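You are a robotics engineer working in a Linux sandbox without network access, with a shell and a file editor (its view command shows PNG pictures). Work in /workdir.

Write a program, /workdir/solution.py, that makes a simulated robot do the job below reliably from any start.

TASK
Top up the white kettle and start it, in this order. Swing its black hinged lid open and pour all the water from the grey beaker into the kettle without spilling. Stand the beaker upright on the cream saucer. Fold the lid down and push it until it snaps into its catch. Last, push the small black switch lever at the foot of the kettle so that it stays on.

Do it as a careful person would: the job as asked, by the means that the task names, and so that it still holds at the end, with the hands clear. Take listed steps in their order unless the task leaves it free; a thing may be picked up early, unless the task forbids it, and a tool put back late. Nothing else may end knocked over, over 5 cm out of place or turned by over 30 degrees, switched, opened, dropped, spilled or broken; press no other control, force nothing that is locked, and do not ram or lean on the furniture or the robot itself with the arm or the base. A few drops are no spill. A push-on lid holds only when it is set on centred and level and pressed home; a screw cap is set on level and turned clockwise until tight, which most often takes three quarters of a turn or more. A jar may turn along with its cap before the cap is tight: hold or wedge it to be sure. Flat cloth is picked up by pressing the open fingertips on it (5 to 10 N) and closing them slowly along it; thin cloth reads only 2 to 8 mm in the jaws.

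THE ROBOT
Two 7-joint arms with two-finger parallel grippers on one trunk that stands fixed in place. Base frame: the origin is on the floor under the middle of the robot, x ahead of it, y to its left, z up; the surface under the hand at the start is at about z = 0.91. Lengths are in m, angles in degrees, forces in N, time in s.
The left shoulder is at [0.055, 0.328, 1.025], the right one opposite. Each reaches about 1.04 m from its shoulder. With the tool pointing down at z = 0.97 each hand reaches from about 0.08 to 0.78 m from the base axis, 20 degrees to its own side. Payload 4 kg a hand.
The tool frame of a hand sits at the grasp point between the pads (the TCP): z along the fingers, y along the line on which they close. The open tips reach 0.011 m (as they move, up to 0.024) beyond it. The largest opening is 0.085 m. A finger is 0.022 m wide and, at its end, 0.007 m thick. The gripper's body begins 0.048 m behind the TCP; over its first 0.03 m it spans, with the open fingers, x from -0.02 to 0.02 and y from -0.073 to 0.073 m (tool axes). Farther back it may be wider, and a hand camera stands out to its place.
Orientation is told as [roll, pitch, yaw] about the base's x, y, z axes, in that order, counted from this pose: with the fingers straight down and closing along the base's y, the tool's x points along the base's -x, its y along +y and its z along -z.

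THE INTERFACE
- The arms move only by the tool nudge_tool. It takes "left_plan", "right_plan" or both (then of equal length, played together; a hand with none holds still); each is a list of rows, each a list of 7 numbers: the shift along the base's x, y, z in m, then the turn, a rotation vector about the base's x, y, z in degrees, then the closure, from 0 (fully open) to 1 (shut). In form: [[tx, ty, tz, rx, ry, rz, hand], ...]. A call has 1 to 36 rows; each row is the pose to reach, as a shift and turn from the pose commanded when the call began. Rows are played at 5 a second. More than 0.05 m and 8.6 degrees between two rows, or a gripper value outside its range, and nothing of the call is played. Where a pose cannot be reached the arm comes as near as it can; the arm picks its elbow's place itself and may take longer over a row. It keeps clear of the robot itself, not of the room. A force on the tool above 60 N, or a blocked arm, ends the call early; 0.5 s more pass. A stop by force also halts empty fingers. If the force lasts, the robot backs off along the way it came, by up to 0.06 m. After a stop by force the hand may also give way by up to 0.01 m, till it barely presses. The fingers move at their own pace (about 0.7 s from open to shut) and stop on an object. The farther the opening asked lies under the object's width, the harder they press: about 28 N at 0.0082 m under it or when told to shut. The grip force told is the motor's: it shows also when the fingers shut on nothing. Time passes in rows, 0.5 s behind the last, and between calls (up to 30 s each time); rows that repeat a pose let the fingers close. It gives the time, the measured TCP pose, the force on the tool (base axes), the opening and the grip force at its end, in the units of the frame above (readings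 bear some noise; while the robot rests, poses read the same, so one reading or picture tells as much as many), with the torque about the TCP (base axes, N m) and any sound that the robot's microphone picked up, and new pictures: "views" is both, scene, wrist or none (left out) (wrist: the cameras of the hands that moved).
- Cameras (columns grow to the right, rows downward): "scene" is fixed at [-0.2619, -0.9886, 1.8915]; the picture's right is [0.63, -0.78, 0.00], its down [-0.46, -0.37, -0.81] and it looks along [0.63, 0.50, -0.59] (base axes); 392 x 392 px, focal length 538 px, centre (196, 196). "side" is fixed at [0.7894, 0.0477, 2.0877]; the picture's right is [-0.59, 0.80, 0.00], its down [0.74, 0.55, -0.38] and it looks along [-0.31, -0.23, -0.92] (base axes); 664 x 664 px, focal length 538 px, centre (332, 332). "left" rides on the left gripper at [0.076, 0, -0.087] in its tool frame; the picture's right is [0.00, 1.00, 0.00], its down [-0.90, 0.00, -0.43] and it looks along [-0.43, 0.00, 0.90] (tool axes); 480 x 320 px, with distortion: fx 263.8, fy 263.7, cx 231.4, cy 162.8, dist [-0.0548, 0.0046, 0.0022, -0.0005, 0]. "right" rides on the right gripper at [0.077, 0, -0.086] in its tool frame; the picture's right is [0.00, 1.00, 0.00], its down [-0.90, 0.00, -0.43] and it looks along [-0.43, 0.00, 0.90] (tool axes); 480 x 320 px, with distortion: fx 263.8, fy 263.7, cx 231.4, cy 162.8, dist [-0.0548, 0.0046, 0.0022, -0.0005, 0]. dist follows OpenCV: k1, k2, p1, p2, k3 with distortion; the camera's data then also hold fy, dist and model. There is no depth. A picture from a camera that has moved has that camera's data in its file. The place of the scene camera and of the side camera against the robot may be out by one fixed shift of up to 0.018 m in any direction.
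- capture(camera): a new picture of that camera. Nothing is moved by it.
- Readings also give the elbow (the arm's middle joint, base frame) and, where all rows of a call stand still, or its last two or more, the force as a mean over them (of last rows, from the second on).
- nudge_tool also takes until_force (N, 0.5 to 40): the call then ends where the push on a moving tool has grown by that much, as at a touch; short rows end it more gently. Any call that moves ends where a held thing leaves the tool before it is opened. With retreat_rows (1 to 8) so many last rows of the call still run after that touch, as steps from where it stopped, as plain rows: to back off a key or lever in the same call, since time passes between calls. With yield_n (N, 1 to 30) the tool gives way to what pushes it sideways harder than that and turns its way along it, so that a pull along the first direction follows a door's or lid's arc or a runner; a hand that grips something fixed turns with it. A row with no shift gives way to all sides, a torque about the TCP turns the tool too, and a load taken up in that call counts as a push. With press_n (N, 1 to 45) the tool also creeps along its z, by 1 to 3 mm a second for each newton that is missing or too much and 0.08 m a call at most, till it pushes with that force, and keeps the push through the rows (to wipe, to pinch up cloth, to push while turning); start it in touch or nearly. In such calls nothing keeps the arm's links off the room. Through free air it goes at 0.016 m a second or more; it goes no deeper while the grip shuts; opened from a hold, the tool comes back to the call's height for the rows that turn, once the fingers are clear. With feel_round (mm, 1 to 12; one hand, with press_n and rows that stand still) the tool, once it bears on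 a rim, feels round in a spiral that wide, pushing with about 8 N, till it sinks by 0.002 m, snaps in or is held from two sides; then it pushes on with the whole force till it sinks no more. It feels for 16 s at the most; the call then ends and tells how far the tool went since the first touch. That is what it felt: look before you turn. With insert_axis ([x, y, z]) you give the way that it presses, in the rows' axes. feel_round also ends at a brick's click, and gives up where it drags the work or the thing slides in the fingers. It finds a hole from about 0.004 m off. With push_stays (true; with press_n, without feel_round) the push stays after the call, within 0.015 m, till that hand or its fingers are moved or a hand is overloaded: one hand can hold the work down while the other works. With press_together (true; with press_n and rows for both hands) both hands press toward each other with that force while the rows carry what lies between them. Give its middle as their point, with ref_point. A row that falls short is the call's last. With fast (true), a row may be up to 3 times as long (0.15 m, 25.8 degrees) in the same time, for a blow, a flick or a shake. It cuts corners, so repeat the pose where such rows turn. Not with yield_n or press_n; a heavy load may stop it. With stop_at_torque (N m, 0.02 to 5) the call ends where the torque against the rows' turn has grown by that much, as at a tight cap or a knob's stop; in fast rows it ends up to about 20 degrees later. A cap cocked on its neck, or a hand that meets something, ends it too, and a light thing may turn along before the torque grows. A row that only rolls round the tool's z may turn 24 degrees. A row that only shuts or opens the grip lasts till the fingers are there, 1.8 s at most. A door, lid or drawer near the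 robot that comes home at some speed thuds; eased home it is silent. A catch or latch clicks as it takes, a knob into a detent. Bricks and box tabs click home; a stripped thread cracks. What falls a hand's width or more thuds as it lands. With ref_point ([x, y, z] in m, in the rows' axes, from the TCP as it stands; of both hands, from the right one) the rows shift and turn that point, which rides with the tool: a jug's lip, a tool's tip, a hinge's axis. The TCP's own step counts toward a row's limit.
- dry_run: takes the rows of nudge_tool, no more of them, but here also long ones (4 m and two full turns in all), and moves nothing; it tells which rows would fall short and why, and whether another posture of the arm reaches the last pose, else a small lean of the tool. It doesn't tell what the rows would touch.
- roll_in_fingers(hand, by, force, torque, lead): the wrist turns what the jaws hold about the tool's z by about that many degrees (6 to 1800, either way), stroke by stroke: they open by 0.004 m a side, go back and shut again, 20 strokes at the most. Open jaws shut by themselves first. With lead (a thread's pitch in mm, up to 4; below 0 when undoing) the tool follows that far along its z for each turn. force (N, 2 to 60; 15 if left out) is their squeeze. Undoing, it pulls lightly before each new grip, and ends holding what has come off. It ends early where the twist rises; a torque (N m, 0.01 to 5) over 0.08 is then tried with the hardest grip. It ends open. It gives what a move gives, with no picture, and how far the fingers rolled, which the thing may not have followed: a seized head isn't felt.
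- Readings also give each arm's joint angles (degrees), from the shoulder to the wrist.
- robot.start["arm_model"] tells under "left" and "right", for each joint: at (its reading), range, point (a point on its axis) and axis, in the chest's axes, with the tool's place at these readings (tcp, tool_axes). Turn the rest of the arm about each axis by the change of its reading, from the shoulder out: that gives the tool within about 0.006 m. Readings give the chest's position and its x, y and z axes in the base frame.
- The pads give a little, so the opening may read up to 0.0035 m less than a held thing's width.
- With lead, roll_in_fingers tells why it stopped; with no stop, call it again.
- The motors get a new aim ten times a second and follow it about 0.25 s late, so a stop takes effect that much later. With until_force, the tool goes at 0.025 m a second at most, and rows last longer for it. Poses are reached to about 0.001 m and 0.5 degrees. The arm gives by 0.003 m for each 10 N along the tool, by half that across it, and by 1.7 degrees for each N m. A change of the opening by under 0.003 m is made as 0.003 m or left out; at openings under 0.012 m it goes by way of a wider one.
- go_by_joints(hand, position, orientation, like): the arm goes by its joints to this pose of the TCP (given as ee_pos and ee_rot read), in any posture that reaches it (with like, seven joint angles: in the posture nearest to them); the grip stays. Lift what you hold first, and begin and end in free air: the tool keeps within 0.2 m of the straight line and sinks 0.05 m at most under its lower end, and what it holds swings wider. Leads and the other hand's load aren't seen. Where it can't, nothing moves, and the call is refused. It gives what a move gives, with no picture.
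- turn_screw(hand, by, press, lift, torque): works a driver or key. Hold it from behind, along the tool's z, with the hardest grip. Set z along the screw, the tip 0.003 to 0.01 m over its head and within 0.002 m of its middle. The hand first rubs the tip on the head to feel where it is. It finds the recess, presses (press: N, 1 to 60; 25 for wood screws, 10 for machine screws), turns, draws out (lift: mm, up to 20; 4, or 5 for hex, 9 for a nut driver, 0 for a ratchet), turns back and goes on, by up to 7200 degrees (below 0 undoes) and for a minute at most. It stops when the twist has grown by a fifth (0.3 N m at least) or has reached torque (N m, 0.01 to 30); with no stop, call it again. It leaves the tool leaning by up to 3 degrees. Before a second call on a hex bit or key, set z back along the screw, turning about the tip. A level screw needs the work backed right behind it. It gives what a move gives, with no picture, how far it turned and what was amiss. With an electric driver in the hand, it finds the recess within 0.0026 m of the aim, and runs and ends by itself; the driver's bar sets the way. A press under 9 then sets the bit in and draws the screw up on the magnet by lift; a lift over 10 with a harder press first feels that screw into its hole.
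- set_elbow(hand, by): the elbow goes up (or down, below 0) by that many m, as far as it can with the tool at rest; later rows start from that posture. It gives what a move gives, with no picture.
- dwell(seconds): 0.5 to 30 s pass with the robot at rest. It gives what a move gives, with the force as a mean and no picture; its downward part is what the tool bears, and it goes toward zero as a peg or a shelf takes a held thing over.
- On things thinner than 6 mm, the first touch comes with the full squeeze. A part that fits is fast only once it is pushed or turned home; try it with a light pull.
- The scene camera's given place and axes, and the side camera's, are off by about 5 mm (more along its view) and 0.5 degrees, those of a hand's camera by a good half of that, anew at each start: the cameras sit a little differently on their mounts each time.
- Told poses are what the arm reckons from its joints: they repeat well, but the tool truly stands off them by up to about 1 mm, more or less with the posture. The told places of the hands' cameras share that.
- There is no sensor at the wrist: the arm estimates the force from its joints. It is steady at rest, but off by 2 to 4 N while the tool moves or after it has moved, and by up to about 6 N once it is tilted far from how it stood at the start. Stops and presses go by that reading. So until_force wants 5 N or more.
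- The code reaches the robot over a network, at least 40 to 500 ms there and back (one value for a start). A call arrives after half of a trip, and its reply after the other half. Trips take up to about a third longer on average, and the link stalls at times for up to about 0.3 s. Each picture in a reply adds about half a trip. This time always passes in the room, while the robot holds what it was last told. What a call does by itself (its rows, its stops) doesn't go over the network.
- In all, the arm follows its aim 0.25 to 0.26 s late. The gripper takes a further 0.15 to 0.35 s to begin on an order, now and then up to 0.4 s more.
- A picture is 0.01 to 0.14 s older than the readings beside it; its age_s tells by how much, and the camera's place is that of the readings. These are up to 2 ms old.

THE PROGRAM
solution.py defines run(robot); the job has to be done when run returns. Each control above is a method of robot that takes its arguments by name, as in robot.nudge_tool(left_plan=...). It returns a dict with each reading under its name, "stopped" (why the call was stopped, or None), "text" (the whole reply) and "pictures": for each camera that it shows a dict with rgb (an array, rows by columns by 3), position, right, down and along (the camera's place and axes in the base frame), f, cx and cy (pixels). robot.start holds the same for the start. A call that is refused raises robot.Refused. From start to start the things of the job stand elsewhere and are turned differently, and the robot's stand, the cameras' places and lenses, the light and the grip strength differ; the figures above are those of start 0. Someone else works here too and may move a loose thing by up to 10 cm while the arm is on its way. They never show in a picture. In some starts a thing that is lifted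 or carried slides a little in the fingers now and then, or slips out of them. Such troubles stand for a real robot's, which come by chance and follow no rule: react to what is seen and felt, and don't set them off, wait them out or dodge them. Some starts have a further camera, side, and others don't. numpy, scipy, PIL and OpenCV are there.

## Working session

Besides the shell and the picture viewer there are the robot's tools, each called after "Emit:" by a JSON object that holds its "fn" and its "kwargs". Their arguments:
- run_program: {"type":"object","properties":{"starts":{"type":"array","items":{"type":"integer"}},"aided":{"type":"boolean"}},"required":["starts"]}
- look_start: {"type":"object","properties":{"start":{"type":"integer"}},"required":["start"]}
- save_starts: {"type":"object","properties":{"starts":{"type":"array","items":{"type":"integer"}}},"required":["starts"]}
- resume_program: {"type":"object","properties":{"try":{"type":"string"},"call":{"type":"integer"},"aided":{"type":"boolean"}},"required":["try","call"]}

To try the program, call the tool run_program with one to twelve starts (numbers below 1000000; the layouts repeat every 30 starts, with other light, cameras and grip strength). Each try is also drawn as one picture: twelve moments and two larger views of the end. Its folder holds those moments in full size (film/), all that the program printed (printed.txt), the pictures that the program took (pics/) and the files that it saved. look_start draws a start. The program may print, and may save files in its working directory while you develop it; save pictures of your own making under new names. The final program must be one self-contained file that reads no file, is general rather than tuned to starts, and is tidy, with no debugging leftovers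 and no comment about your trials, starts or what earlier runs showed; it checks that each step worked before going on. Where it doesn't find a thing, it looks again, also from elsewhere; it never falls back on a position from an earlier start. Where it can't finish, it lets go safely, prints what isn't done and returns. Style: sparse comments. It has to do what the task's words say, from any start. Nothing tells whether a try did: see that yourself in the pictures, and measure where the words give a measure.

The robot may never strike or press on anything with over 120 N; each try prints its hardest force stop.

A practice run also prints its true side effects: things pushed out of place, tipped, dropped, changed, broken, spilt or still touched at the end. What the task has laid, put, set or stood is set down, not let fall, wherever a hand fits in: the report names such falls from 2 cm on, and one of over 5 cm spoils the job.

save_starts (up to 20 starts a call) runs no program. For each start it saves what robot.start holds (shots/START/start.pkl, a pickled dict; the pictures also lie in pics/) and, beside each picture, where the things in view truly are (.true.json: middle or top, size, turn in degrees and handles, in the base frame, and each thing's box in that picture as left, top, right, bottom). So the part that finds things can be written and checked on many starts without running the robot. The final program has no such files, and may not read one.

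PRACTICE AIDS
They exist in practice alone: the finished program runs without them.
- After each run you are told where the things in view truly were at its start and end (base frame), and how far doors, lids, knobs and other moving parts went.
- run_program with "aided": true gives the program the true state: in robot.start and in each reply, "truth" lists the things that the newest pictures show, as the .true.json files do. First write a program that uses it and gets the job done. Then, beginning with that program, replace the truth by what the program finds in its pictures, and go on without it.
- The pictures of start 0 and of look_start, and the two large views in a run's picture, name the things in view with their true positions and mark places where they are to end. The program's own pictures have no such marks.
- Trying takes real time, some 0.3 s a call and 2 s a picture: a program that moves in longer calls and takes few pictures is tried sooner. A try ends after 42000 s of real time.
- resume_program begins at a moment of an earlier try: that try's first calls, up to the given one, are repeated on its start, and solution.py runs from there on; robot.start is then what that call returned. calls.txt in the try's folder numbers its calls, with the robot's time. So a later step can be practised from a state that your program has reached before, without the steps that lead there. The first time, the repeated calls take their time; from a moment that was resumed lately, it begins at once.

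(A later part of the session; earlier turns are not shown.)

```bash
cd /workdir && cat p_job.py
```

```text
# ---------------------------------------------------------------- the job

TRIES = 6
SURVEY = np.array([[-0.25, -0.1, 0], [-0.1, -0.25, 0], [-0.35, -0.25, 0], [-0.35, 0.05, 0], [-0.15, 0.1, 0]])


class Job:
    def __init__(self, robot):
        self.robot = robot
        self.arms = [Arm(robot, side) for side in ("left", "right")]
        self.arm = self.kettle = self.beaker = self.saucer = self.bottle = self.hold = None
        self.full, self.values = True, {}

    # ------------------------------------------------------------ planning

    def obstacles(self):
        other = self.arms[self.arm is self.arms[0]]
        found = robot_obstacles(self.arm.chain, other.chain, other.joints) + kettle_obstacles(self.kettle)
        if self.bottle is not None:
            found.append(("bottle", post(self.bottle, BOTTLE_RADIUS, BOTTLE_TOP), 0.025))
        if self.saucer is not None:
            found.append(("saucer", post(self.saucer, SAUCER_RADIUS, SAUCER_RIM), 0.015))
        if self.beaker is None:
            return found + [("beaker", block(self.kettle, [-0.5, -0.45, 0], [1, 0.2, 1.015]), 0.02)]
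        return found + [("beaker", post(self.beaker.rim, BEAKER_RADIUS, self.beaker.rim[2] + 0.004), 0.03)]

    def around(self, point, span):
        way = bearing(point - self.arm.chain.shoulder)
        return way - span, way + span

    def prepare(self, build, ranges, rounds=7):
        """Finds the free values of a path and takes the arm to its first pose, by way of another posture if need be."""
        arm, search = self.arm, Search(self.arm.chain, self.obstacles())
        plan = search.best(build, ranges, arm.joints, self.values, rounds)
        winds_up = length(turn_between(arm.pose[1], build(plan.values)[0][0].pose[1])) > 2.0
        if self.hold:
            poor = plan.worst < 0.15 and not self.full
        else:
            poor = plan.worst < 0.8 or winds_up
        for _ in range(3 * poor):
            other = search.best(build, ranges, arm.joints, plan.values, rounds + 2, repost=True)
            if other.worst > 0.15 and other.cost < plan.cost + (0.2 if winds_up else -0.1):
                arm.repost(build(other.values)[0][0].pose, other.joints)
                plan, winds_up = search.best(build, ranges, arm.joints, other.values, rounds), False
            if plan.worst > 0.35:
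                break
        if plan.worst < 0.15:
            raise Trouble(f"no clear path ({plan.why})")
        self.values.update(plan.values)
        self.follow(build(plan.values)[0][0])
        return plan.values

    def follow(self, leg, speed=0.16):
        if self.hold:
            self.arm.move(leg.pose, speed=min(speed, 0.1), spin=25)
        else:
            self.arm.move(leg.pose, speed=speed, opening=leg.width)

    # ------------------------------------------------------------ looking

    def look(self):
        """The hand's view without the hand; with the beaker in it, this also tells how that is held now."""
        arm, view = self.arm, self.arm.picture()
        if self.hold:
            if arm.width < 0.06:
                raise Trouble("the beaker slipped out of the fingers")
            fit = fit_hold(view, arm.pose, self.hold)
            if fit.share > 0.28:
                self.hold = fit.values
            view = view.without([in_hand(arm.pose, self.hold, 1.06 * BEAKER_SHAPE)])
        return arm.mask_hand(view)

    def fixed_views(self):
        for name in set(self.robot.start["pictures"]) - {"left", "right"}:
            view = View(self.robot.capture(camera=name)["pictures"][name])
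            for arm in self.arms:
                middles, radii = arm.chain.balls(arm.joints[None], hand_balls(arm.width))
                view = view.without_balls(middles[0], radii)
            yield view

    def visit(self, point, pitch=(30, 60), aside=0.0, onward=lambda v: [], **ranges):
        """The view of a point from the robot's side, or None where the camera can't be taken there."""
        if self.hold:
            upright = np.degrees(np.arcsin(-self.hold.axes[2, 2]))
            pitch = (upright, upright) if self.full else (upright + 10, upright + 35)
        ranges.update(yaw=np.add(self.around(point, 70), aside), pitch=pitch, distance=(0.32, 0.45))

        def build(v):
            leg = loaded(view_pose(point, v, 2), self.hold) if self.hold else Leg(view_pose(point, v, 22))
            return [leg, *onward(v)], ((v["yaw"] - ranges["yaw"].mean()) / 100) ** 2 + (2 * (v["distance"] - 0.38)) ** 2

        with contextlib.suppress(Trouble):
            self.prepare(build, ranges, 5)
            return self.look()

    def survey(self, view):
        """Notes where bottle, beaker and saucer stand, as far as this view shows them."""
        if view is None:
            return
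        others = kettle_parts(self.kettle)
        bottle = find_bottle(view, self.kettle)
        if bottle is not None:
            self.bottle = bottle
        if self.bottle is not None:
            others.append(self.bottle + BOTTLE_SHAPE)
        if not self.hold:
            self.beaker = find_beaker(view, self.kettle, others, self.saucer) or self.beaker
            if self.beaker:
                others.append(self.beaker.rim + 1.06 * BEAKER_SHAPE)
        saucer = find_saucer(view.without(others), self.kettle)
        if saucer is not None:
            self.saucer = saucer

    def locate(self, name, score, *first):
        """Looks for the beaker or the saucer: at given spots, where the fixed cameras hint at it, then all over the worktop."""
        hints = (spot for view in self.fixed_views()
                 for spot in likely_spots(score, view.without(kettle_parts(self.kettle)), self.kettle, 0.1, 1))
        spots = itertools.chain(first, self.kettle.at(SURVEY[:1]), hints, self.kettle.at(SURVEY[1:]))
        while getattr(self, name) is None:
            spot = next(spots, None)
            if spot is None:
                raise Trouble(f"the {name} is not to be seen")
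            self.survey(self.visit(level(spot, SAUCER_RIM)))

    def glances(self):
        """Pictures of the room: from the fixed cameras, then with each hand raised and turned about."""
        yield list(self.fixed_views())
        for arm in [] if self.hold else self.arms:
            for yaw in (-45, 0, 45):
                pose = level(arm.chain.shoulder + 0.33 * heading(yaw / 3), 1.35), aim(yaw, 60, 180)
                plan = Search(arm.chain, []).best(lambda v: ([Leg(pose)], 0.0), {}, arm.joints, {}, 4, repost=True)
                arm.move(drawn_back(arm.pose, 0, max(1.25 - arm.pose[0][2], 0)))
                arm.repost(pose, plan.joints)
                yield [arm.mask_hand(arm.picture()), *self.fixed_views()]

    def kettle_guesses(self):
        if self.kettle:
            yield self.kettle
        for views in self.glances():
            for spot in peaks(lambda spots: kettle_score(views, spots), grid([0.6, 0], 0.9, 0.012), 1.1, 1):
                yield Kettle(*spot[:2], kettle_yaw(views, spot), lid=self.kettle.lid if self.kettle else 0.0)

    def locate_kettle(self):
        for guess in self.kettle_guesses():
            self.kettle = guess
            if not self.hold:
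                self.arm = min(self.arms, key=lambda arm: length(arm.chain.shoulder - guess.origin))
            for aside in (0, -30, 30):
                view = self.visit(guess.at(1.03 * UP), (15, 30), aside)
                kettle = view and (measure_kettle(view, guess) or find_kettle(view, guess))
                if kettle:
                    self.kettle = kettle
                    return self.survey(view)
        raise Trouble("the kettle is not to be seen")

    def check_kettle(self):
        """Makes sure that kettle and lid stand as expected, and refines their place where the view is good."""
        fit = fit_kettle(self.look(), self.kettle)
        seen = Kettle(*fit.values)
        shift = length(seen.on_lid(KNOB, seen.lid) - self.kettle.on_lid(KNOB, self.kettle.lid))
        if fit.count >= 15 and (fit.share < 0.5 or shift > 0.025):
            raise Trouble("the kettle or its lid is not where it should be")
        if fit.share > 0.7 and fit.count > 140:
            self.kettle = seen

    def approach(self, build, ranges):
        """Follows a path at the kettle to its second pose, looking from both. Gives its free values."""
        v = self.prepare(build, ranges)
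        self.check_kettle()
        self.follow(build(v)[0][1])
        self.check_kettle()
        return v

    # ------------------------------------------------------------ the lid

    def pry_lid(self):
        """Eases the lid out of its catch; the palm holds the kettle down meanwhile."""
        def build(v):
            legs = pry_legs(self.kettle, v) + swing_legs(self.kettle, v, LID_AJAR, LID_OPEN)
            return legs, knob_cost(v) + ((v["pry"] - 65) / 40) ** 2

        v = self.approach(build, dict(pry=(35, 70), **KNOB_RANGES))
        arm, kettle, legs = self.arm, self.kettle, pry_legs(self.kettle, v)
        self.follow(legs[2])
        arm.move(pry_pose(kettle, v, 0, 0.008), speed=0.05)
        height = arm.feel_down(pry_pose(kettle, v))
        if abs(height) > 0.005:
            raise Trouble("the palm did not come to rest on the lid")
        self.grip_knob()
        arm.move(*[pry_pose(kettle, v, a, min(height, 0.001) - 0.002) for a in (1, 5, PRY_ANGLE)], speed=0.02, spin=6)
        arm.move(pry_pose(kettle, v, LID_AJAR, 0.003), speed=0.02, spin=10)
        arm.grip(KNOB_GAP)
        arm.move(*[leg.pose for leg in legs[4:]])

    def grip_knob(self):
        self.arm.grip(0)
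        if abs(self.arm.width - KNOB_WIDTH) > 0.006:
            raise Trouble("the fingers missed the lid's knob")

    def swing_lid(self, end):
        v = self.approach(lambda v: (swing_legs(self.kettle, v, self.kettle.lid, end), knob_cost(v)), KNOB_RANGES)
        arm, kettle = self.arm, self.kettle
        legs = swing_legs(kettle, v, kettle.lid, end)
        self.follow(legs[2], 0.06)
        self.grip_knob()
        if kettle.lid < 8 and not arm.move(knob_pose(kettle, v, 8), speed=0.01, spin=10, until_force=7):
            raise Trouble("the lid is still in its catch")
        arm.move(*[leg.pose for leg in legs[3:-2]], speed=0.05, spin=25)
        arm.grip(KNOB_GAP)
        kettle.lid = LID_OPEN if end > 45 else LID_AJAR
        self.follow(legs[-2], 0.08)
        self.follow(legs[-1])
        self.see_lid()

    def see_lid(self):
        view = self.look()
        kettle = measure_kettle(view, self.kettle)
        if not kettle:
            raise Trouble("the kettle is not where it should be")
        self.kettle = kettle
        self.survey(view)

    def open_lid(self):
        if self.kettle.lid < 8:
            self.pry_lid()
        if self.kettle.lid < LID_OPEN - 8:
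            self.swing_lid(LID_OPEN + 1)
        if self.kettle.lid < LID_OPEN - 8:
            raise Trouble("the lid does not stay open")

    def shut_lid(self):
        arm = self.arm
        if self.kettle.lid > 12:
            arm.clicks = 0
            self.swing_lid(LID_AJAR + 1)
        if self.kettle.lid > 12:
            raise Trouble("the lid does not fold down")
        v = self.approach(lambda v: (press_legs(self.kettle, v), knob_cost(v)), KNOB_RANGES)
        legs = press_legs(self.kettle, v)
        self.follow(legs[2])
        arm.push_home(legs[3].pose, 0.012)
        arm.move(legs[2].pose, legs[1].pose, speed=0.08)
        self.follow(legs[0])
        self.see_lid()
        if self.kettle.lid > (LID_AJAR if arm.clicks else LID_AJAR / 2):
            raise Trouble("the lid has not snapped into its catch")

    # ------------------------------------------------------------ the beaker

    def fetch_beaker(self):
        """Grips and lifts the beaker, in a way that suits what is still to be done with it."""
        self.locate("beaker", beaker_score)
        self.locate("saucer", saucer_score)
        arm, rim = self.arm, self.beaker.rim
        ranges = dict(yaw=self.around(rim, 110), pitch=(12, 32), set_yaw=self.around(self.saucer, 90), **POUR_RANGES)

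        def build(v):
            legs, hold = fetch_legs(rim, v)
            legs += pour_legs(self.kettle, v, hold) if self.full else []
            return legs + place_legs(self.saucer, v, hold), 3 * v["height"]

        v = self.prepare(build, ranges, 10)
        for step, speed in ((1, 0.16), (2, 0.05)):
            self.beaker = None
            self.survey(self.look())
            if not self.beaker or length(self.beaker.rim - rim) > 0.015:
                raise Trouble("the beaker is not where it was")
            legs, hold = fetch_legs(self.beaker.rim, v)
            self.follow(legs[step], speed)
        arm.grip(0)
        if abs(arm.width - 2 * BEAKER_RADIUS) > 0.005:
            self.beaker = None
            raise Trouble("the fingers missed the beaker")
        self.hold = hold
        self.follow(legs[3], 0.08)
        self.look()

    def tip_beaker(self, v):
        arm, tilts = self.arm, np.linspace(0, FULL_TILT, 12)
        poses = [pour_pose(self.kettle, v, self.hold, tilt) for tilt in tilts]
        arm.move(poses[0], speed=0.05, spin=15)
        try:
            arm.move(*poses[1:])
            self.robot.dwell(seconds=2.0)
            self.look()
        finally:
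            reached = np.degrees(np.arccos((arm.pose[1] @ self.hold.axes)[2, 2]))
            arm.move(*[pose for pose, tilt in zip(poses[1:], tilts[1:]) if tilt < reached - 5][::-1], poses[0])
        if reached < FULL_TILT - 10:
            raise Trouble("the beaker was not tipped far enough")

    def pour(self):
        if not self.hold:
            self.fetch_beaker()
        v = self.approach(lambda v: (pour_legs(self.kettle, v, self.hold), 3 * v["height"]), POUR_RANGES)
        self.tip_beaker(v)
        if water_line(self.look(), self.arm.pose, self.hold) > 2.0:
            self.tip_beaker(v)
        self.follow(pour_legs(self.kettle, v, self.hold)[-1])
        self.full = False

    def set_down(self, spot, slack):
        arm = self.arm
        v = self.prepare(lambda v: (place_legs(spot, v, self.hold), 0.0), dict(set_yaw=self.around(spot, 120)))
        self.look()
        legs = place_legs(spot, v, self.hold)
        arm.move(legs[0].pose, drawn_back(legs[1].pose, 0, 0.02), speed=0.08)
        if abs(arm.feel_down(legs[1].pose)) > slack:
            self.follow(legs[0])
            raise Trouble("the beaker did not touch down where it should")
        arm.grip(OPEN)
        self.hold, self.beaker = None, Beaker(spot + BEAKER_HEIGHT * UP, UP)
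        arm.move(legs[2].pose, legs[3].pose, speed=0.08)

    def beaker_is_on_saucer(self):
        spot, self.beaker = self.beaker.rim if self.beaker else self.saucer, None
        self.survey(self.look())
        self.locate("beaker", beaker_score, spot)
        self.saucer = None
        self.survey(self.look())
        self.locate("saucer", saucer_score, spot)
        self.survey(self.look())
        foot = self.beaker.rim - BEAKER_HEIGHT * self.beaker.axis
        return length(foot - self.saucer) < 0.018 and self.beaker.axis[2] > np.cos(np.radians(8))

    def stand_beaker(self):
        if not self.hold:
            if self.beaker_is_on_saucer():
                return
            self.fetch_beaker()
        self.locate("saucer", saucer_score)
        spot, self.saucer = self.saucer, None
        self.survey(self.visit(spot, onward=lambda v: place_legs(spot, v, self.hold), set_yaw=self.around(spot, 120)))
        self.locate("saucer", saucer_score, spot)
        self.set_down(self.saucer, 0.005)
        if not self.beaker_is_on_saucer():
            raise Trouble("the beaker does not stand on the middle of the saucer")

    # ------------------------------------------------------------ the switch

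    def switch_on(self):
        def build(v):
            return lever_legs(self.kettle, v), ((v["pitch"] - 55) / 50) ** 2 + ((v["yaw"] - 30) / 100) ** 2 + (v["roll"] / 50) ** 2

        v = self.approach(build, LEVER_RANGES)
        legs, lit = lever_legs(self.kettle, v), False
        self.follow(legs[2])
        self.arm.push_home(legs[3].pose, 0.0065)
        self.follow(legs[2], 0.05)
        for leg in (legs[1], legs[0]):
            self.follow(leg)
            lit |= lamp_is_lit(self.look(), self.kettle)
        if not lit:
            raise Trouble("the switch does not stay on")

    def let_go(self):
        """Puts a held beaker back, or else opens the fingers, and draws the hand away."""
        arm = self.arm
        if self.hold:
            arm.grip(0)
            if arm.width > 0.06:
                return self.set_down(self.beaker.rim - BEAKER_HEIGHT * UP, 0.008)
            self.hold = self.beaker = None
            arm.move(drawn_back(arm.pose, 0, 0.1))
        elif arm:
            arm.grip(min(arm.width + 0.025, OPEN))
            arm.move(drawn_back(arm.pose, 0, 0.02), drawn_back(arm.pose, 0.08, 0.08), speed=0.08)

    def attempt(self, step):
        """Does a step, beginning it anew with a fresh look where it goes wrong. Gives the last trouble, if none worked."""
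        trouble = None
        for _ in range(TRIES):
            try:
                if trouble or not self.kettle:
                    self.locate_kettle()
                return step()
            except (Trouble, self.robot.Refused) as why:
                trouble = str(why)
                with contextlib.suppress(Trouble, self.robot.Refused):
                    self.let_go()
        return trouble


def run(robot):
    job = Job(robot)
    steps = [("open the lid", job.open_lid), ("pour the water", job.pour), ("stand the beaker on the saucer", job.stand_beaker),
             ("shut the lid", job.shut_lid), ("switch the kettle on", job.switch_on)]
    for done, (_, step) in enumerate(steps):
        trouble = job.attempt(step)
        if trouble:
            print(f"Stopped: {trouble}. Not done: {', '.join(name for name, _ in steps[done:])}.")
            return
    print("Done: the kettle is topped up, shut and on, and the beaker stands on the saucer.")
```

```bash
cd /workdir && cat p_arm.py && cat hook.py
```

```text
# ---------------------------------------------------------------- one arm with its camera

class Arm:
    def __init__(self, robot, side):
        self.robot, self.side, self.reply = robot, side, robot.start
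        self.chain = Chain(robot.start, side)
        self.opening, self.mounts, self.clicks = OPEN, [], 0

    def read(self, name):
        return np.array(self.reply[f"{self.side}_{name}"], float)

    @property
    def pose(self):
        return self.read("ee_pos"), Rotation.from_euler("xyz", self.read("ee_rot"), degrees=True).as_matrix() @ FINGERS_DOWN

    @property
    def joints(self):
        return np.radians(self.read("joint angles"))

    @property
    def width(self):
        return float(self.read("grip_width"))

    def picture(self):
        """What the hand's camera sees; the open fingers in it tell how the camera really sits."""
        view = View(self.robot.capture(camera=self.side)["pictures"][self.side])
        if self.width > OPEN - 0.001 and len(self.mounts) < 7:
            fit = fit_mount(view, self.pose)
            if fit.share > 0.8:
                self.mounts.append(fit.values)
        if self.mounts:
            view.position, view.axes = view.corrected(np.median(self.mounts, axis=0))
        return view

    def mask_hand(self, view):
        balls, (p, R) = hand_balls(self.width), self.pose
        return view.without_balls(p + balls[:, :3] @ R.T, balls[:, 3])

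    def send(self, rows, **options):
        rows = [[*map(float, row), float(np.clip(1 - self.opening / OPEN, 0, 1))] for row in rows]
        self.reply = self.robot.nudge_tool(**{f"{self.side}_plan": rows}, **options)
        self.clicks += "click" in self.reply["text"]

    def grip(self, opening):
        self.opening = opening
        self.send([np.zeros(6)] * 4)

    def move(self, *poses, speed=0.16, spin=32.0, opening=None, **options):
        """Through these poses, easing in and out (m/s, degrees/s). False where until_force ended it."""
        if opening is not None:
            self.opening = opening
        keys = [self.pose, *poses]
        spans = [max(length(b[0] - a[0]) / speed, np.degrees(length(turn_between(a[1], b[1]))) / spin, 1e-6)
                 for a, b in zip(keys, keys[1:])]
        times = np.r_[0, np.cumsum(spans)]
        calls = int(times[-1] / 6.3) + 1
        for call in range(calls):
            rise = np.minimum(np.arange(1, np.ceil(times[-1] / calls * 5) + 4) / 4, 1)
            pace = np.minimum(rise, rise[::-1])
            here, rows = self.pose, []
            for t in (call + np.cumsum(pace) / pace.sum()) * times[-1] / calls:
                i = min(np.searchsorted(times, t, "right") - 1, len(spans) - 1)
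                p, R = blend(keys[i], keys[i + 1], min((t - times[i]) / spans[i], 1.0))
                rows.append(np.r_[p - here[0], np.degrees(turn_between(here[1], R))])
            self.send(rows, **options)
            if "until_force" in options:
                if self.reply["stopped"]:
                    return False
            elif self.reply["stopped"] or length(self.pose[0] - p) > 0.012 or length(turn_between(self.pose[1], R)) > 0.15:
                raise Trouble(self.reply["stopped"] or "the arm fell short")
        return True

    def repost(self, pose, joints):
        angles = Rotation.from_matrix(pose[1] @ FINGERS_DOWN).as_euler("xyz", degrees=True)
        with contextlib.suppress(self.robot.Refused):
            self.reply = self.robot.go_by_joints(hand=self.side, position=pose[0].tolist(), orientation=angles.tolist(),
                                                 like=np.degrees(joints).tolist())

    def feel_down(self, pose):
        """Lowers the hand until it bears on something, and tells how far above this pose that is."""
        height = np.inf
        for _ in range(4):
            self.move(drawn_back(pose, 0, -0.009), speed=0.01, until_force=7)
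            last, height = height, (self.pose[0] - pose[0])[2]
            if height < 0.003 or abs(height - last) < 0.002:
                break
            self.move(drawn_back(pose, 0, height + 0.005), speed=0.03)
        return height

    def push_home(self, pose, travel):
        """Pushes down from this pose, harder each time, until something clicks or has gone its travel."""
        clicks = self.clicks
        for force in (15, 25, 38):
            self.move(drawn_back(pose, 0, 0.008), speed=0.04)
            self.move(drawn_back(pose, 0, -travel - 0.0003 * force), speed=0.01, until_force=force)
            if self.clicks > clicks or (pose[0] - self.pose[0])[2] > travel:
                break


# ================= DEV HOOK (not part of the final program)
import pickle, time, traceback
np.set_printoptions(suppress=True, linewidth=220, precision=3)
LOG, TRUTH, SHORT = [], {}, []
OUT = open('out.txt', 'w', buffering=1)
JOB = None
STD = ('clock', 'left_', 'right_', 'chest', 'right joints', 'left joints')
def log(*a): print('%6.1f' % max(x.reply['clock'] for x in JOB.arms), *a, file=OUT)
def note(*a): log('!!', *a); SHORT.append(' '.join(map(str, a))[:110])
def true_kettle():
    l = TRUTH['kettle lid']; y = (TRUTH['kettle']['yaw'] + 90 + bearing(np.array(l['axis']))) / 2
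    return Kettle(*(l['pivot'] - Kettle(0, 0, y).at(HINGE))[:2], y, lid=l['now'])
LAST = {}
def take(r):
    for t in r.get('truth', []):
        if t['centre'][2] < 1.4: TRUTH[t['name']] = t
    for n in ('kettle', 'saucer', 'ceramic beaker'):
        if n in TRUTH:
            p = np.array(TRUTH[n]['centre'])
            if n in LAST and length(p - LAST[n]) > 0.004 and not (n == 'ceramic beaker' and (JOB.hold or LAST.get('held'))):
                (note if length(p - LAST[n]) > 0.012 else log)('TRUE MOVE', n, ((p - LAST[n]) * 1000).round())
            LAST[n] = p
    if any(t['name'] == 'ceramic beaker' for t in r.get('truth', [])): LAST['held'] = bool(JOB.hold)
def wrap(cls, name, before=None, after=None):
    f = getattr(cls, name)
    def g(self, *a, **k):
        if before: before(self, *a, **k)
        r = f(self, *a, **k)
        if after: after(self, r, *a, **k)
        return r
    setattr(cls, name, g)
def caller(): return '/'.join(f.name for f in traceback.extract_stack() if f.name not in ('g', 'caller', '<lambda>', 'run', 'attempt', 'pic_after', '<module>') and f.name in {**Job.__dict__})
def pic_after(a, view):
    LOG.append((caller(), a.side, view.picture, a.pose, a.width, dict(TRUTH), a.joints, np.median(a.mounts, 0) if a.mounts else np.zeros(6), JOB.hold and tuple(JOB.hold)))
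    log('  pic', len(LOG) - 1, LOG[-1][0])
wrap(Arm, 'picture', after=pic_after)
def send_after(a, r, rows, **o):
    x = ' | '.join(l for l in a.reply['text'].split('\n') if not l.startswith(STD))
    if x or o: log('    send', o, 'p', a.pose[0], 'F', a.read('contact_force'), 'w', a.width, x[:150])
    if 'out of reach' in x: note('reach', x[-110:])
wrap(Arm, 'send', after=send_after)
def repost_after(a, r, pose, q):
    d = np.degrees(np.abs(a.joints - q).max()); (note if d > 40 else log)('    repost off by %.0f' % d, 'miss %.3f' % length(a.pose[0] - pose[0]), a.reply['stopped'] or '')
wrap(Arm, 'repost', after=repost_after)
wrap(Arm, 'feel_down', after=lambda a, r, *x: log('    touch at %.1f mm' % (r * 1000)))
wrap(Arm, 'push_home', after=lambda a, r, pose, t: log('    pushed to %.1f mm' % ((a.pose[0] - pose[0])[2] * 1000)))
wrap(Search, 'best', after=lambda s, pl, *a, **k: log('    plan', 'repost' if k.get('repost') else 'direct', 'cost %.2f worst %.2f' % (pl.cost, pl.worst), pl.why, {n: round(float(v), 3 if abs(v) < 1 else 0) for n, v in pl.values.items()}, np.degrees(pl.joints).round().astype(int)))
_fk = fit_kettle
def fit_kettle(view, guess):
    f = _fk(view, guess); s = ''
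    if 'kettle lid' in TRUTH and 'kettle' in TRUTH:
        k = true_kettle(); s = 'err', ((f.values - [*k.origin[:2], k.yaw, 0, k.lid]) * [1000, 1000, 1, 1000, 1]).round(1), 'tilt', TRUTH['kettle']['tilt']
    if f.share > 0.78 or 'measure_kettle' not in [x.name for x in traceback.extract_stack()]: log('    kettle share %.2f n %d lid %.1f' % (f.share, f.count, f.values[4]), *s)
    return f
_fh = fit_hold
def fit_hold(view, pose, hold):
    f = _fh(view, pose, hold); s = ''
    if 'ceramic beaker' in TRUTH:
        B = TRUTH['ceramic beaker']; s = 'err', ((in_hand(pose, f.values, -BEAKER_HEIGHT / 2 * UP) - B['centre']) * 1000).round(1), 'true tilt', B['tilt']
    log('    hold share %.2f' % f.share, 'rim', (f.values.rim * 1000).round(1), 'tilt %.1f' % np.degrees(np.arccos((pose[1] @ f.values.axes)[2, 2])), *s); return f
_wl = water_line
def water_line(*a):
    r = _wl(*a); log('    water line %.2f' % r); return r if POUR else 0
def survey_after(j, r, view):
    e = lambda p, n: None if p is None else (level(p - TRUTH[n]['centre'], 0)[:2] * 1000).round(1) if n in TRUTH else p
    log('    survey beaker', j.beaker and e(j.beaker.rim, 'ceramic beaker'), j.beaker and 'z %.4f tilt %.1f' % (j.beaker.rim[2], np.degrees(np.arccos(min(j.beaker.axis[2], 1)))), 'saucer', e(j.saucer, 'saucer'), 'bottle', None if j.bottle is None else ((j.bottle - j.kettle.origin) @ j.kettle.axes)[:2])
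wrap(Job, 'survey', after=survey_after)
for _n in ('locate_kettle', 'pry_lid', 'swing_lid', 'shut_lid', 'fetch_beaker', 'tip_beaker', 'pour', 'set_down', 'stand_beaker', 'switch_on', 'let_go', 'visit'):
    wrap(Job, _n, before=lambda j, *a, _n=_n, **k: log('==', _n))
def _ti(self, *a):
    Exception.__init__(self, *a); note('TROUBLE', *a, '@', caller())
Trouble.__init__ = _ti
def _init(j, r, robot):
    global JOB
    JOB = j; take(robot.start)
wrap(Job, '__init__', after=_init)
def dry_tip(j, v):
    a = j.arm; here = a.pose; t = np.linspace(0, FULL_TILT, 12)
    rows = [[*map(float, np.r_[p - here[0], np.degrees(turn_between(here[1], R))]), 1.0] for p, R in (pour_pose(j.kettle, v, j.hold, x) for x in np.r_[t, t[::-1]])]
    x = j.robot.dry_run(**{a.side + '_plan': rows})['text']
    (note if 'would fall short' in x else log)('dry pour:', x[:200].replace('\n', ' '))
if not POUR: Job.tip_beaker = dry_tip
_run = run
def run(robot):
    t0 = time.time(); cap = robot.capture
    def capture(**k):
        r = cap(**k); take(r); return r
    robot.capture = capture
    try: _run(robot)
    finally:
        pickle.dump(LOG, open('log.pkl', 'wb'))
        print('clock', max(x.reply['clock'] for x in JOB.arms), 'real %.0f' % (time.time() - t0), *SHORT[:12], sep='\n' if SHORT else ' ')
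```

```bash
cd /workdir && cat p_core.py p_paths.py
```

```text
"""Top up the kettle and start it: lid open, pour, beaker on the saucer, lid shut, switch on."""
import contextlib
import copy
import itertools
from collections import namedtuple

import cv2
import numpy as np
from scipy.ndimage import gaussian_filter1d
from scipy.spatial import ConvexHull
from scipy.spatial.transform import Rotation

X, Y, UP = np.eye(3)
FINGERS_DOWN = np.diag([-1.0, 1.0, -1.0])
COUNTER = 0.91
OPEN = 0.0853
RANDOM = np.random.default_rng(0)

BEAKER_RADIUS, BEAKER_BORE, BEAKER_HEIGHT = 0.0365, 0.0338, 0.095
SAUCER_RADIUS, SAUCER_RIM, SAUCER_WELL = 0.075, 0.930, 0.916
BOTTLE_RADIUS, BOTTLE_TOP = 0.034, 1.13

# Kettle frame: origin on the floor under its axis, y towards the spout, x towards its back.
BODY_FOOT, MOUTH = 0.943, 1.122
HINGE = np.array([0.0, -0.0613, 1.125])
KNOB = np.array([0.0, 0.0135, 1.148])
LID_AJAR, LID_OPEN = 3.0, 82.0
LEVER_OUT = np.array([-0.866, -0.5, 0.0])
LEVER_PAD = 0.116 * LEVER_OUT + 0.951 * UP
HANDLE = np.array([[0, -0.061, 1.104], [0, -0.099, 1.107], [0, -0.114, 1.099], [0, -0.122, 1.085],
                   [0, -0.127, 0.996], [0, -0.120, 0.981], [0, -0.109, 0.972], [0, -0.078, 0.964]])


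class Trouble(Exception):
    pass


# ---------------------------------------------------------------- geometry

def length(v):
    return np.sqrt(np.einsum("...i,...i", v, v))


def unit(v):
    v = np.asarray(v, float)
    return v / length(v)[..., None]


def turn(axis, degrees):
    return Rotation.from_rotvec(np.asarray(axis) * np.radians(degrees)[..., None]).as_matrix()


def apply(R, v):
    return np.einsum("...ij,...j->...i", R, v)


def inverse(R):
    return np.swapaxes(R, -1, -2)


def turn_between(R0, R1):
    return Rotation.from_matrix(R1 @ inverse(R0)).as_rotvec()


def heading(degrees):
    return apply(turn(UP, degrees), X)


def bearing(v):
    return np.degrees(np.arctan2(v[..., 1], v[..., 0]))


def aim(yaw, pitch, roll=0.0):
    """Fingers along this heading, this far below level, the camera on top at roll 0."""
    return turn(UP, yaw) @ turn(Y, pitch - 90.0) @ FINGERS_DOWN @ turn(UP, roll + 180.0)


def blend(a, b, share):
    spin = Rotation.from_rotvec(turn_between(a[1], b[1]) * share).as_matrix()
    return a[0] + (b[0] - a[0]) * share, spin @ a[1]


def level(xy, z):
    return np.asarray(xy, float)[..., :2] @ np.eye(3)[:2] + z * UP


def tip_reach(width):
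    return float(np.interp(width, [0.0, 0.025, 0.05, 0.072, OPEN], [0.024, 0.0235, 0.021, 0.016, 0.011]))


class Kettle:
    def __init__(self, x, y, yaw, z=0.0, lid=0.0):
        self.origin, self.yaw, self.axes, self.lid = np.array([x, y, z]), yaw, turn(UP, yaw), lid

    def at(self, point):
        return self.origin + np.asarray(point) @ self.axes.T

    def on_lid(self, point, angle):
        return self.at(HINGE + (np.asarray(point) - HINGE) @ turn(X, angle).T)


# ---------------------------------------------------------------- clearance: distances of points, given as columns

def norm(columns):
    return np.sqrt((columns * columns).sum(0))


def cylinder(middle, axis, radius, half, taper=0.0):
    def distance(p):
        d = p - middle[:, None]
        h = axis @ d
        out, end = norm(d - np.outer(axis, h)) - radius + taper * np.clip(h, -half, half), np.abs(h) - half
        return np.minimum(np.maximum(out, end), 0) + norm(np.maximum([out, end], 0))
    return distance


def post(xy, radius, top, taper=0.0):
    return cylinder(level(xy, (top + COUNTER) / 2), UP, radius, (top - COUNTER) / 2, taper)


def rod(a, b, radius):
    def distance(p):
        d = p - a[:, None]
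        return norm(d - np.outer(b - a, np.clip((b - a) @ d / length(b - a) ** 2, 0, 1))) - radius
    return distance


def block(kettle, low, high):
    def distance(p):
        local = kettle.axes.T @ (p - kettle.origin[:, None])
        out = np.maximum(np.c_[low] - local, local - np.c_[high])
        return np.minimum(out.max(0), 0) + norm(np.maximum(out, 0))
    return distance


def kettle_obstacles(k):
    """(name, distance function, clearance wanted) for the kettle and the corner that it stands in."""
    normal = k.axes @ turn(X, k.lid) @ UP
    return [("counter", lambda p: p[2] - COUNTER, 0.02),
            ("wall", block(k, [0.15, -2, 0], [1, 2, 3]), 0.03),
            ("shelf", block(k, [-0.035, -2, 1.41], [1, 2, 3]), 0.04),
            ("tap", block(k, [-0.11, -0.61, 0], [1, -0.5, 1.3]), 0.04),
            ("iron", block(k, [-0.4, 0.27, 0], [1, 0.6, 1.04]), 0.04),
            ("body", post(k.origin, 0.0705, MOUTH, 0.1), 0.018),
            ("body", rod(k.at([0, 0.05, 1.105]), k.at([0, 0.07, 1.112]), 0.012), 0.018),
            ("lever", post(k.origin, 0.091, 0.934), 0.015),
            ("lever", rod(k.at(LEVER_PAD - 0.04 * LEVER_OUT), k.at(LEVER_PAD), 0.013), 0.02),
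            ("handle", rod(k.at([0, -0.06, 1.103]), k.at([0, -0.115, 1.1]), 0.015), 0.015),
            ("handle", rod(k.at([0, -0.117, 1.1]), k.at([0, -0.12, 0.98]), 0.018), 0.015),
            ("lid", cylinder(k.on_lid([0, 0, 1.126], k.lid), normal, 0.058, 0.008), 0.02),
            ("lid", cylinder(k.on_lid(KNOB, k.lid), normal, 0.011, 0.005), 0.02)]


def hand_balls(width):
    """Balls (x, y, z, radius) that cover the hand; the first four are the fingers."""
    shut, side, tip = 1 - width / OPEN, width / 2 + 0.005, tip_reach(width)
    pairs = [(0, side, tip - 0.008, 0.012), (0, side, tip - 0.026, 0.013),
             (0, side + 0.011, tip - 0.047, 0.017), (0, 0.056 - 0.02 * shut, -0.06 + 0.014 * shut, 0.018),
             (0, 0.054 - 0.003 * shut, -0.085 + 0.021 * shut, 0.018), (0, 0.018, -0.076, 0.027),
             (0.06, 0.027, -0.151, 0.024)]
    balls = [(x, s * y, z, r) for x, y, z, r in pairs for s in (1, -1)]
    balls += [(0, 0, z, 0.041) for z in (-0.12, -0.155, -0.19, -0.23)]
    balls += [(0, 0, -0.27, 0.05), (0, 0, -0.31, 0.058), (-0.04, 0, -0.101, 0.025),
              (0.081, 0, -0.1, 0.02), (0.055, 0, -0.113, 0.012)]
    return np.array(balls)


# ---------------------------------------------------------------- arm model and path search

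class Chain:
    """Batched kinematics of one arm."""

    def __init__(self, start, side):
        model, chest = start["arm_model"][side], np.array(start["chest position"])
        axes = np.array(start["chest axes"]).T
        self.rest, self.limits = np.radians(model["at"]), np.radians(model["range"]).T
        self.points, self.axes = chest + np.array(model["point"]) @ axes.T, unit(model["axis"]) @ axes.T
        self.tcp = chest + axes @ model["tcp"]
        self.tool = Rotation.from_matrix(axes @ np.array(model["tool_axes"]).T).as_matrix()
        self.skew = [np.cross(np.eye(3), a) for a in self.axes]
        self.shoulder = self.points[1]

    def forward(self, q):
        R, t = np.tile(np.eye(3), (len(q), 1, 1)), 0.0
        points, axes = np.empty((2, len(q), 7, 3))
        for i, K in enumerate(self.skew):
            points[:, i], axes[:, i] = R @ self.points[i] + t, R @ self.axes[i]
            a = (q[:, i] - self.rest[i])[:, None, None]
            R = R @ (np.eye(3) + np.sin(a) * K + (1 - np.cos(a)) * (K @ K))
            t = points[:, i] - R @ self.points[i]
        return R @ self.tcp + t, R @ self.tool, points, axes

    def follow(self, q, pose, rounds=2):
        """The least change of the joints towards a pose, as the arm makes it, and the miss before the last round."""
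        for _ in range(rounds):
            p, R, points, axes = self.forward(q)
            miss = np.concatenate([pose[0] - p, 0.3 * turn_between(R, pose[1])], 1)
            Jt = np.concatenate([np.cross(axes, p[:, None] - points), 0.3 * axes], 2)
            step = (Jt @ np.linalg.solve(inverse(Jt) @ Jt + 2e-5 * np.eye(6), miss[..., None]))[..., 0]
            step /= np.maximum(1, np.abs(step).max(1, keepdims=True) / 0.5)
            q = np.clip(q + step, *self.limits)
        return q, length(miss)

    def balls(self, q, hand):
        p, R, points, _ = self.forward(q)
        shoulder, elbow, wrist = points[:, 1], points[:, 3], points[:, 5]
        links = [elbow + (wrist - elbow) * s for s in (0.8, 0.6, 0.4, 0.2, 0)] + [0.7 * elbow + 0.3 * shoulder]
        middles = np.concatenate([p[:, None] + hand[..., :3] @ inverse(R), np.stack(links, 1)], 1)
        radii = np.r_[hand.reshape(-1, *hand.shape[-2:])[0, :, 3], 0.047, 0.047, 0.05, 0.055, 0.07, 0.055]
        return middles, radii


# A straight piece of path: its end pose, the jaws' opening, what the fingers (or the whole hand) may come
# close to, and points of a held thing in the tool frame.
Leg = namedtuple("Leg", "pose width touch skip load", defaults=(OPEN, (), (), None))
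Plan = namedtuple("Plan", "values joints cost worst why")


class Search:
    """Finds the free values of a path, and a posture to begin it in, by playing many on the arm model."""

    def __init__(self, chain, obstacles):
        self.chain, self.obstacles, self.margins = chain, obstacles, {}

    def note(self, name, margin):
        self.margins[name] = np.minimum(self.margins.get(name, 1.0), margin)

    def check_room(self, q, leg, wider=1.0):
        hand = hand_balls(leg.width)
        own = len(hand)
        if leg.load is not None:
            load = np.broadcast_to(leg.load, (len(q), *leg.load.shape[-2:]))
            hand = np.concatenate([np.tile(hand, (len(q), 1, 1)), np.pad(load, ((0, 0), (0, 0), (0, 1)))], 1)
        middles, radii = self.chain.balls(q, hand)
        columns = middles.T.reshape(3, -1)
        for name, distance, wanted in self.obstacles:
            if name in leg.skip:
                continue
            gaps = distance(columns).reshape(len(radii), -1) - radii[:, None]
            if name in leg.touch:
                gaps[:4] = gaps[own:hand.shape[-2]] = 1.0
            if name == "own base":
                gaps = gaps[:-6]
            self.note(name, gaps.min(0) / (wanted * wider))

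    def check_joints(self, q):
        low, high = self.chain.limits
        self.note("joint range", np.degrees(np.minimum(q - low, high - q)).min(1) / 20)
        self.note("straight wrist", 0.3 + np.degrees(np.abs(q[:, 5])) / 30)

    def check_swing(self, q0, q1, leg):
        ends = self.chain.forward(q0)[0], self.chain.forward(q1)[0]
        for share in np.linspace(0.15, 0.85, 6):
            q = q0 + (q1 - q0) * share
            p = self.chain.forward(q)[0]
            self.check_room(q, leg, 1.5)
            self.note("swing", (0.19 - length(p - ends[0] - (ends[1] - ends[0]) * share)) / 0.05)
            self.note("swing", (p[:, 2] - np.minimum(ends[0][:, 2], ends[1][:, 2]) + 0.045) / 0.02)

    def play(self, q, legs):
        pose = self.chain.forward(q)[:2]
        for leg in legs:
            end = np.broadcast_to(leg.pose[0], pose[0].shape), np.broadcast_to(leg.pose[1], pose[1].shape)
            size = np.maximum(length(end[0] - pose[0]) / 0.04, np.degrees(length(turn_between(pose[1], end[1]))) / 10)
            steps = int(np.percentile(size, 80)) + 1
            for i in range(1, steps + 1):
                before = q
                q, miss = self.chain.follow(q, blend(pose, end, i / steps), 3)
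                self.note("reach", 1.1 - miss / 0.002)
                self.note("whip", (45 - np.degrees(np.abs(q - before)).max(1) / np.maximum(size / steps, 0.5)) / 25)
                self.check_joints(q)
                self.check_room(q, leg)
            pose = end

    def best(self, build, ranges, now, guess, rounds, repost=False, size=160):
        """build(values) gives the legs and a cost; with repost, the first leg is a move by joints."""
        names, rng = list(ranges), RANDOM
        low, high = np.array([ranges[n] for n in names], float).reshape(-1, 2).T
        now = np.tile(now, (size, 1))
        values, q = rng.uniform(low, high, (size, len(names))), now.copy()
        values[0] = np.clip([guess.get(n, v) for n, v in zip(names, values[0])], low, high)
        if repost:
            q[size // 4:] = rng.uniform(*(0.7 * self.chain.limits), (size - size // 4, 7))
            q[size // 4:, 3] = 1.2
        for step in range(rounds):
            self.margins = {}
            legs, cost = build(dict(zip(names, values.T)))
            if repost:
                first = legs[0].pose
                q, _ = self.chain.follow(q, (first[0], np.broadcast_to(first[1], (size, 3, 3))), 25 if step == 0 else 10)
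                self.check_swing(now, q, legs[0])
                cost = cost + 0.004 * length(q - now)
            self.play(q, legs)
            margins = np.array([np.broadcast_to(m, size) for m in self.margins.values()])
            lack = np.minimum(1 - margins, 4 + np.log1p(np.abs(margins)))
            cost = cost + (lack ** 2).sum(0)
            order = np.argsort(cost)
            top = order[0]
            plan = Plan(dict(zip(names, values[top])), q[top], cost[top], margins[:, top].min(),
                        list(self.margins)[margins[:, top].argmin()])
            keep = size // 10
            parents = order[np.r_[np.arange(keep), rng.integers(0, keep, size - keep)]]
            spread = 0.3 * 0.75 ** step * rng.uniform(0.2, 1, (size, 1)) * (np.arange(size) >= keep)[:, None]
            values = np.clip(values[parents] + spread * (high - low) * rng.normal(size=values.shape), low, high)
            q = q[parents] + (3 * spread * rng.normal(size=q.shape) if repost else 0)
        return plan


# ---------------------------------------------------------------- the paths of the job

GRIP_DEPTH, GRIP_SHORT = 0.031, 0.003
KNOB_WIDTH, KNOB_GAP = 0.022, 0.05
PALM, PRY_ANGLE = np.array([-0.02, 0, -0.05]), 9.0
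CAMERA = np.array([0.076, 0, -0.087])
FULL_TILT = 112.0

KNOB_RANGES = dict(yaw=(-25, 35), pitch=(15, 45))
POUR_RANGES = dict(way=(-50, 50), way_end=(-60, 30), lean=(5, 45), height=(0.025, 0.06))
LEVER_RANGES = dict(yaw=(-20, 80), pitch=(35, 70), roll=(-25, 25))

# A standing beaker: the middle of its rim, and its axis. A held one: that point and its axes in the tool frame.
Beaker = namedtuple("Beaker", "rim axis")
Hold = namedtuple("Hold", "rim axes")


def drawn_back(pose, back, up=0.0):
    return pose[0] - back * pose[1][..., :, 2] + up * UP, pose[1]


def view_pose(point, v, dip):
    """The hand's camera at a distance from a point, which it sees this far below the fingers' direction."""
    R, sight = aim(v["yaw"], v["pitch"]), aim(v["yaw"], v["pitch"] + dip)[..., :, 2]
    return point - v["distance"][..., None] * sight - apply(R, CAMERA), R


def knob_pose(kettle, v, angle):
    """The pads' lower front corners on the knob, clear of the lid's dome."""
    R = turn(kettle.axes[:, 0], angle) @ aim(kettle.yaw + v["yaw"], v["pitch"])
    return kettle.on_lid(KNOB, angle) - apply(R, [-0.004, 0, tip_reach(KNOB_WIDTH) - 0.009]), R


def knob_cost(v):
    return ((v["yaw"] - 5) / 100) ** 2 + ((v["pitch"] - 30) / 50) ** 2


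def swing_legs(kettle, v, begin, end):
    first, last = knob_pose(kettle, v, begin), knob_pose(kettle, v, end)
    near = dict(touch=("body",), skip=("lid",))
    legs = [Leg(drawn_back(first, 0.16, 0.02)), Leg(drawn_back(first, 0.06), KNOB_GAP), Leg(first, KNOB_GAP, **near)]
    legs += [Leg(knob_pose(kettle, v, a), KNOB_WIDTH, **near) for a in np.linspace(begin, end, 9)[1:]]
    return legs + [Leg(drawn_back(last, 0.13), KNOB_GAP, **near), Leg(drawn_back(knob_pose(kettle, v, 0), 0.18, 0.02))]


def pry_pose(kettle, v, angle=0.0, up=0.0):
    """Level fingers round the knob and the palm on the lid near its hinge, tipped up about the palm."""
    flat, tipped = aim(kettle.yaw + v["pry"], -2.0), aim(kettle.yaw + v["pry"], -2.0 - angle)
    palm = kettle.at(KNOB) + apply(flat, PALM - [0, 0, 0.011]) + up * UP
    return palm - apply(tipped, PALM), tipped


def pry_legs(kettle, v):
    grip, near = pry_pose(kettle, v), dict(skip=("lid", "body", "handle"))
    front, before = Leg(drawn_back(knob_pose(kettle, v, 0), 0.16, 0.02)), Leg(drawn_back(grip, 0.05, 0.06), KNOB_GAP)
    over = Leg(drawn_back(grip, 0, 0.028), 0.04, **near)
    return [front, before, over, Leg(pry_pose(kettle, v, PRY_ANGLE), 0.04, **near), over, before._replace(**near), front]


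def poke_pose(point, R):
    """The shut fingers' lowest end edge on a point."""
    edge = -0.009 * np.clip(3 * R[..., 2, :1], -1, 1) * X + tip_reach(0.0) * UP
    return point - apply(R, edge), R


def press_legs(kettle, v):
    touch = poke_pose(kettle.at(KNOB + 0.004 * UP), aim(kettle.yaw + v["yaw"], v["pitch"]))
    over, near = drawn_back(touch, 0, 0.015), dict(touch=("body",), skip=("lid",))
    return [Leg(drawn_back(over, 0.16)), Leg(drawn_back(over, 0.06), 0.0), Leg(over, 0.0, **near), Leg(touch, 0.0, **near)]


def lever_legs(kettle, v):
    touch = poke_pose(kettle.at(LEVER_PAD), aim(kettle.yaw + v["yaw"], v["pitch"], v["roll"]))
    over, near = drawn_back(touch, 0, 0.025), ("lever", "counter")
    return [Leg(drawn_back(over, 0.16, 0.08)), Leg(drawn_back(over, 0.05), 0.0), Leg(over, 0.0, near), Leg(touch, 0.0, near),
            Leg(drawn_back(touch, 0, -0.012), 0.0, near)]


def hold_of(pose, rim, upright=UP):
    axis = apply(inverse(pose[1]), upright)
    ahead = unit(np.cross(Y, axis))
    ahead = ahead * np.sign(ahead[..., 2:])
    return Hold(apply(inverse(pose[1]), rim - pose[0]), np.stack([ahead, np.cross(axis, ahead), axis], -1))


def carrying(hold, rim, axes):
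    R = axes @ inverse(hold.axes)
    return rim - apply(R, hold.rim), R


def loaded(pose, hold, touch=()):
    """A leg with the beaker in the hand."""
    points = np.concatenate([ring(BEAKER_RADIUS, -depth, 10) for depth in np.linspace(0, BEAKER_HEIGHT, 4)])
    return Leg(pose, 2 * BEAKER_RADIUS, touch, ("beaker",), hold.rim[..., None, :] + points @ inverse(hold.axes))


def fetch_legs(rim, v):
    grip = rim - GRIP_DEPTH * UP - GRIP_SHORT * heading(v["yaw"]), aim(v["yaw"], v["pitch"])
    before = grip[0] - 0.075 * heading(v["yaw"]) + 0.035 * UP, grip[1]
    above = before[0] - 0.015 * heading(v["yaw"]) + 0.13 * UP, grip[1]
    hold = hold_of(grip, rim)
    lifted = loaded(drawn_back(grip, 0, 0.1), hold, ("counter", "saucer", "lever", "bottle", "handle"))
    return [Leg(above), Leg(before, touch=("beaker",)), Leg(grip, skip=("beaker",)), lifted], hold


def pour_pose(kettle, v, hold, tilt):
    """The beaker tipped to the hand's right, its lip just short of the middle of the kettle's mouth."""
    way = kettle.yaw - 90 + v["way"] + (v["way_end"] - v["way"]) * tilt / FULL_TILT
    ahead = heading(way)
    swing = turn(heading(way + 90), np.broadcast_to(tilt, np.shape(way)))
    height = MOUTH + v["height"] + np.interp(tilt, [0, 30, 50, 70, 90], [0.085, 0.075, 0.048, 0.018, 0])
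    lip = kettle.at([0, 0.004, 0]) + height[..., None] * UP - 0.014 * ahead
    return carrying(hold, lip - BEAKER_RADIUS * apply(swing, ahead), swing @ turn(UP, way + 90 - v["lean"]))


def pour_legs(kettle, v, hold):
    """From the front of the kettle to the full tilt and back."""
    tilts = np.linspace(0, FULL_TILT, 9)
    poses = [pour_pose(kettle, v, hold, tilt) for tilt in np.r_[tilts, tilts[-3::-2]]]
    front = poses[0][0] - 0.16 * kettle.axes[:, 0], poses[0][1]
    return [loaded(pose, hold) for pose in (front, *poses, front)]


def place_legs(spot, v, hold):
    down = carrying(hold, spot + BEAKER_HEIGHT * UP, turn(UP, v["set_yaw"]))
    away = down[0] - 0.07 * heading(v["set_yaw"]) + 0.04 * UP, down[1]
    return [loaded(drawn_back(down, 0, 0.08), hold), loaded(down, hold, ("counter", "saucer")),
            Leg(away, skip=("beaker",)), Leg(drawn_back(away, 0.02, 0.14), skip=("beaker",))]


def robot_obstacles(chain, other, joints):
    points = other.forward(joints[None])
    line = [*points[2][0, [1, 3, 5]], points[0][0]]
    return [("other arm", rod(a, b, 0.09), 0.05) for a, b in zip(line, line[1:])] + [
        ("mast", rod(np.array([-0.02, 0, 0.7]), np.array([-0.02, 0, 1.9]), 0.06), 0.05),
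        ("own base", rod(chain.shoulder - 0.3 * UP, chain.shoulder, 0.07), 0.04)]
```

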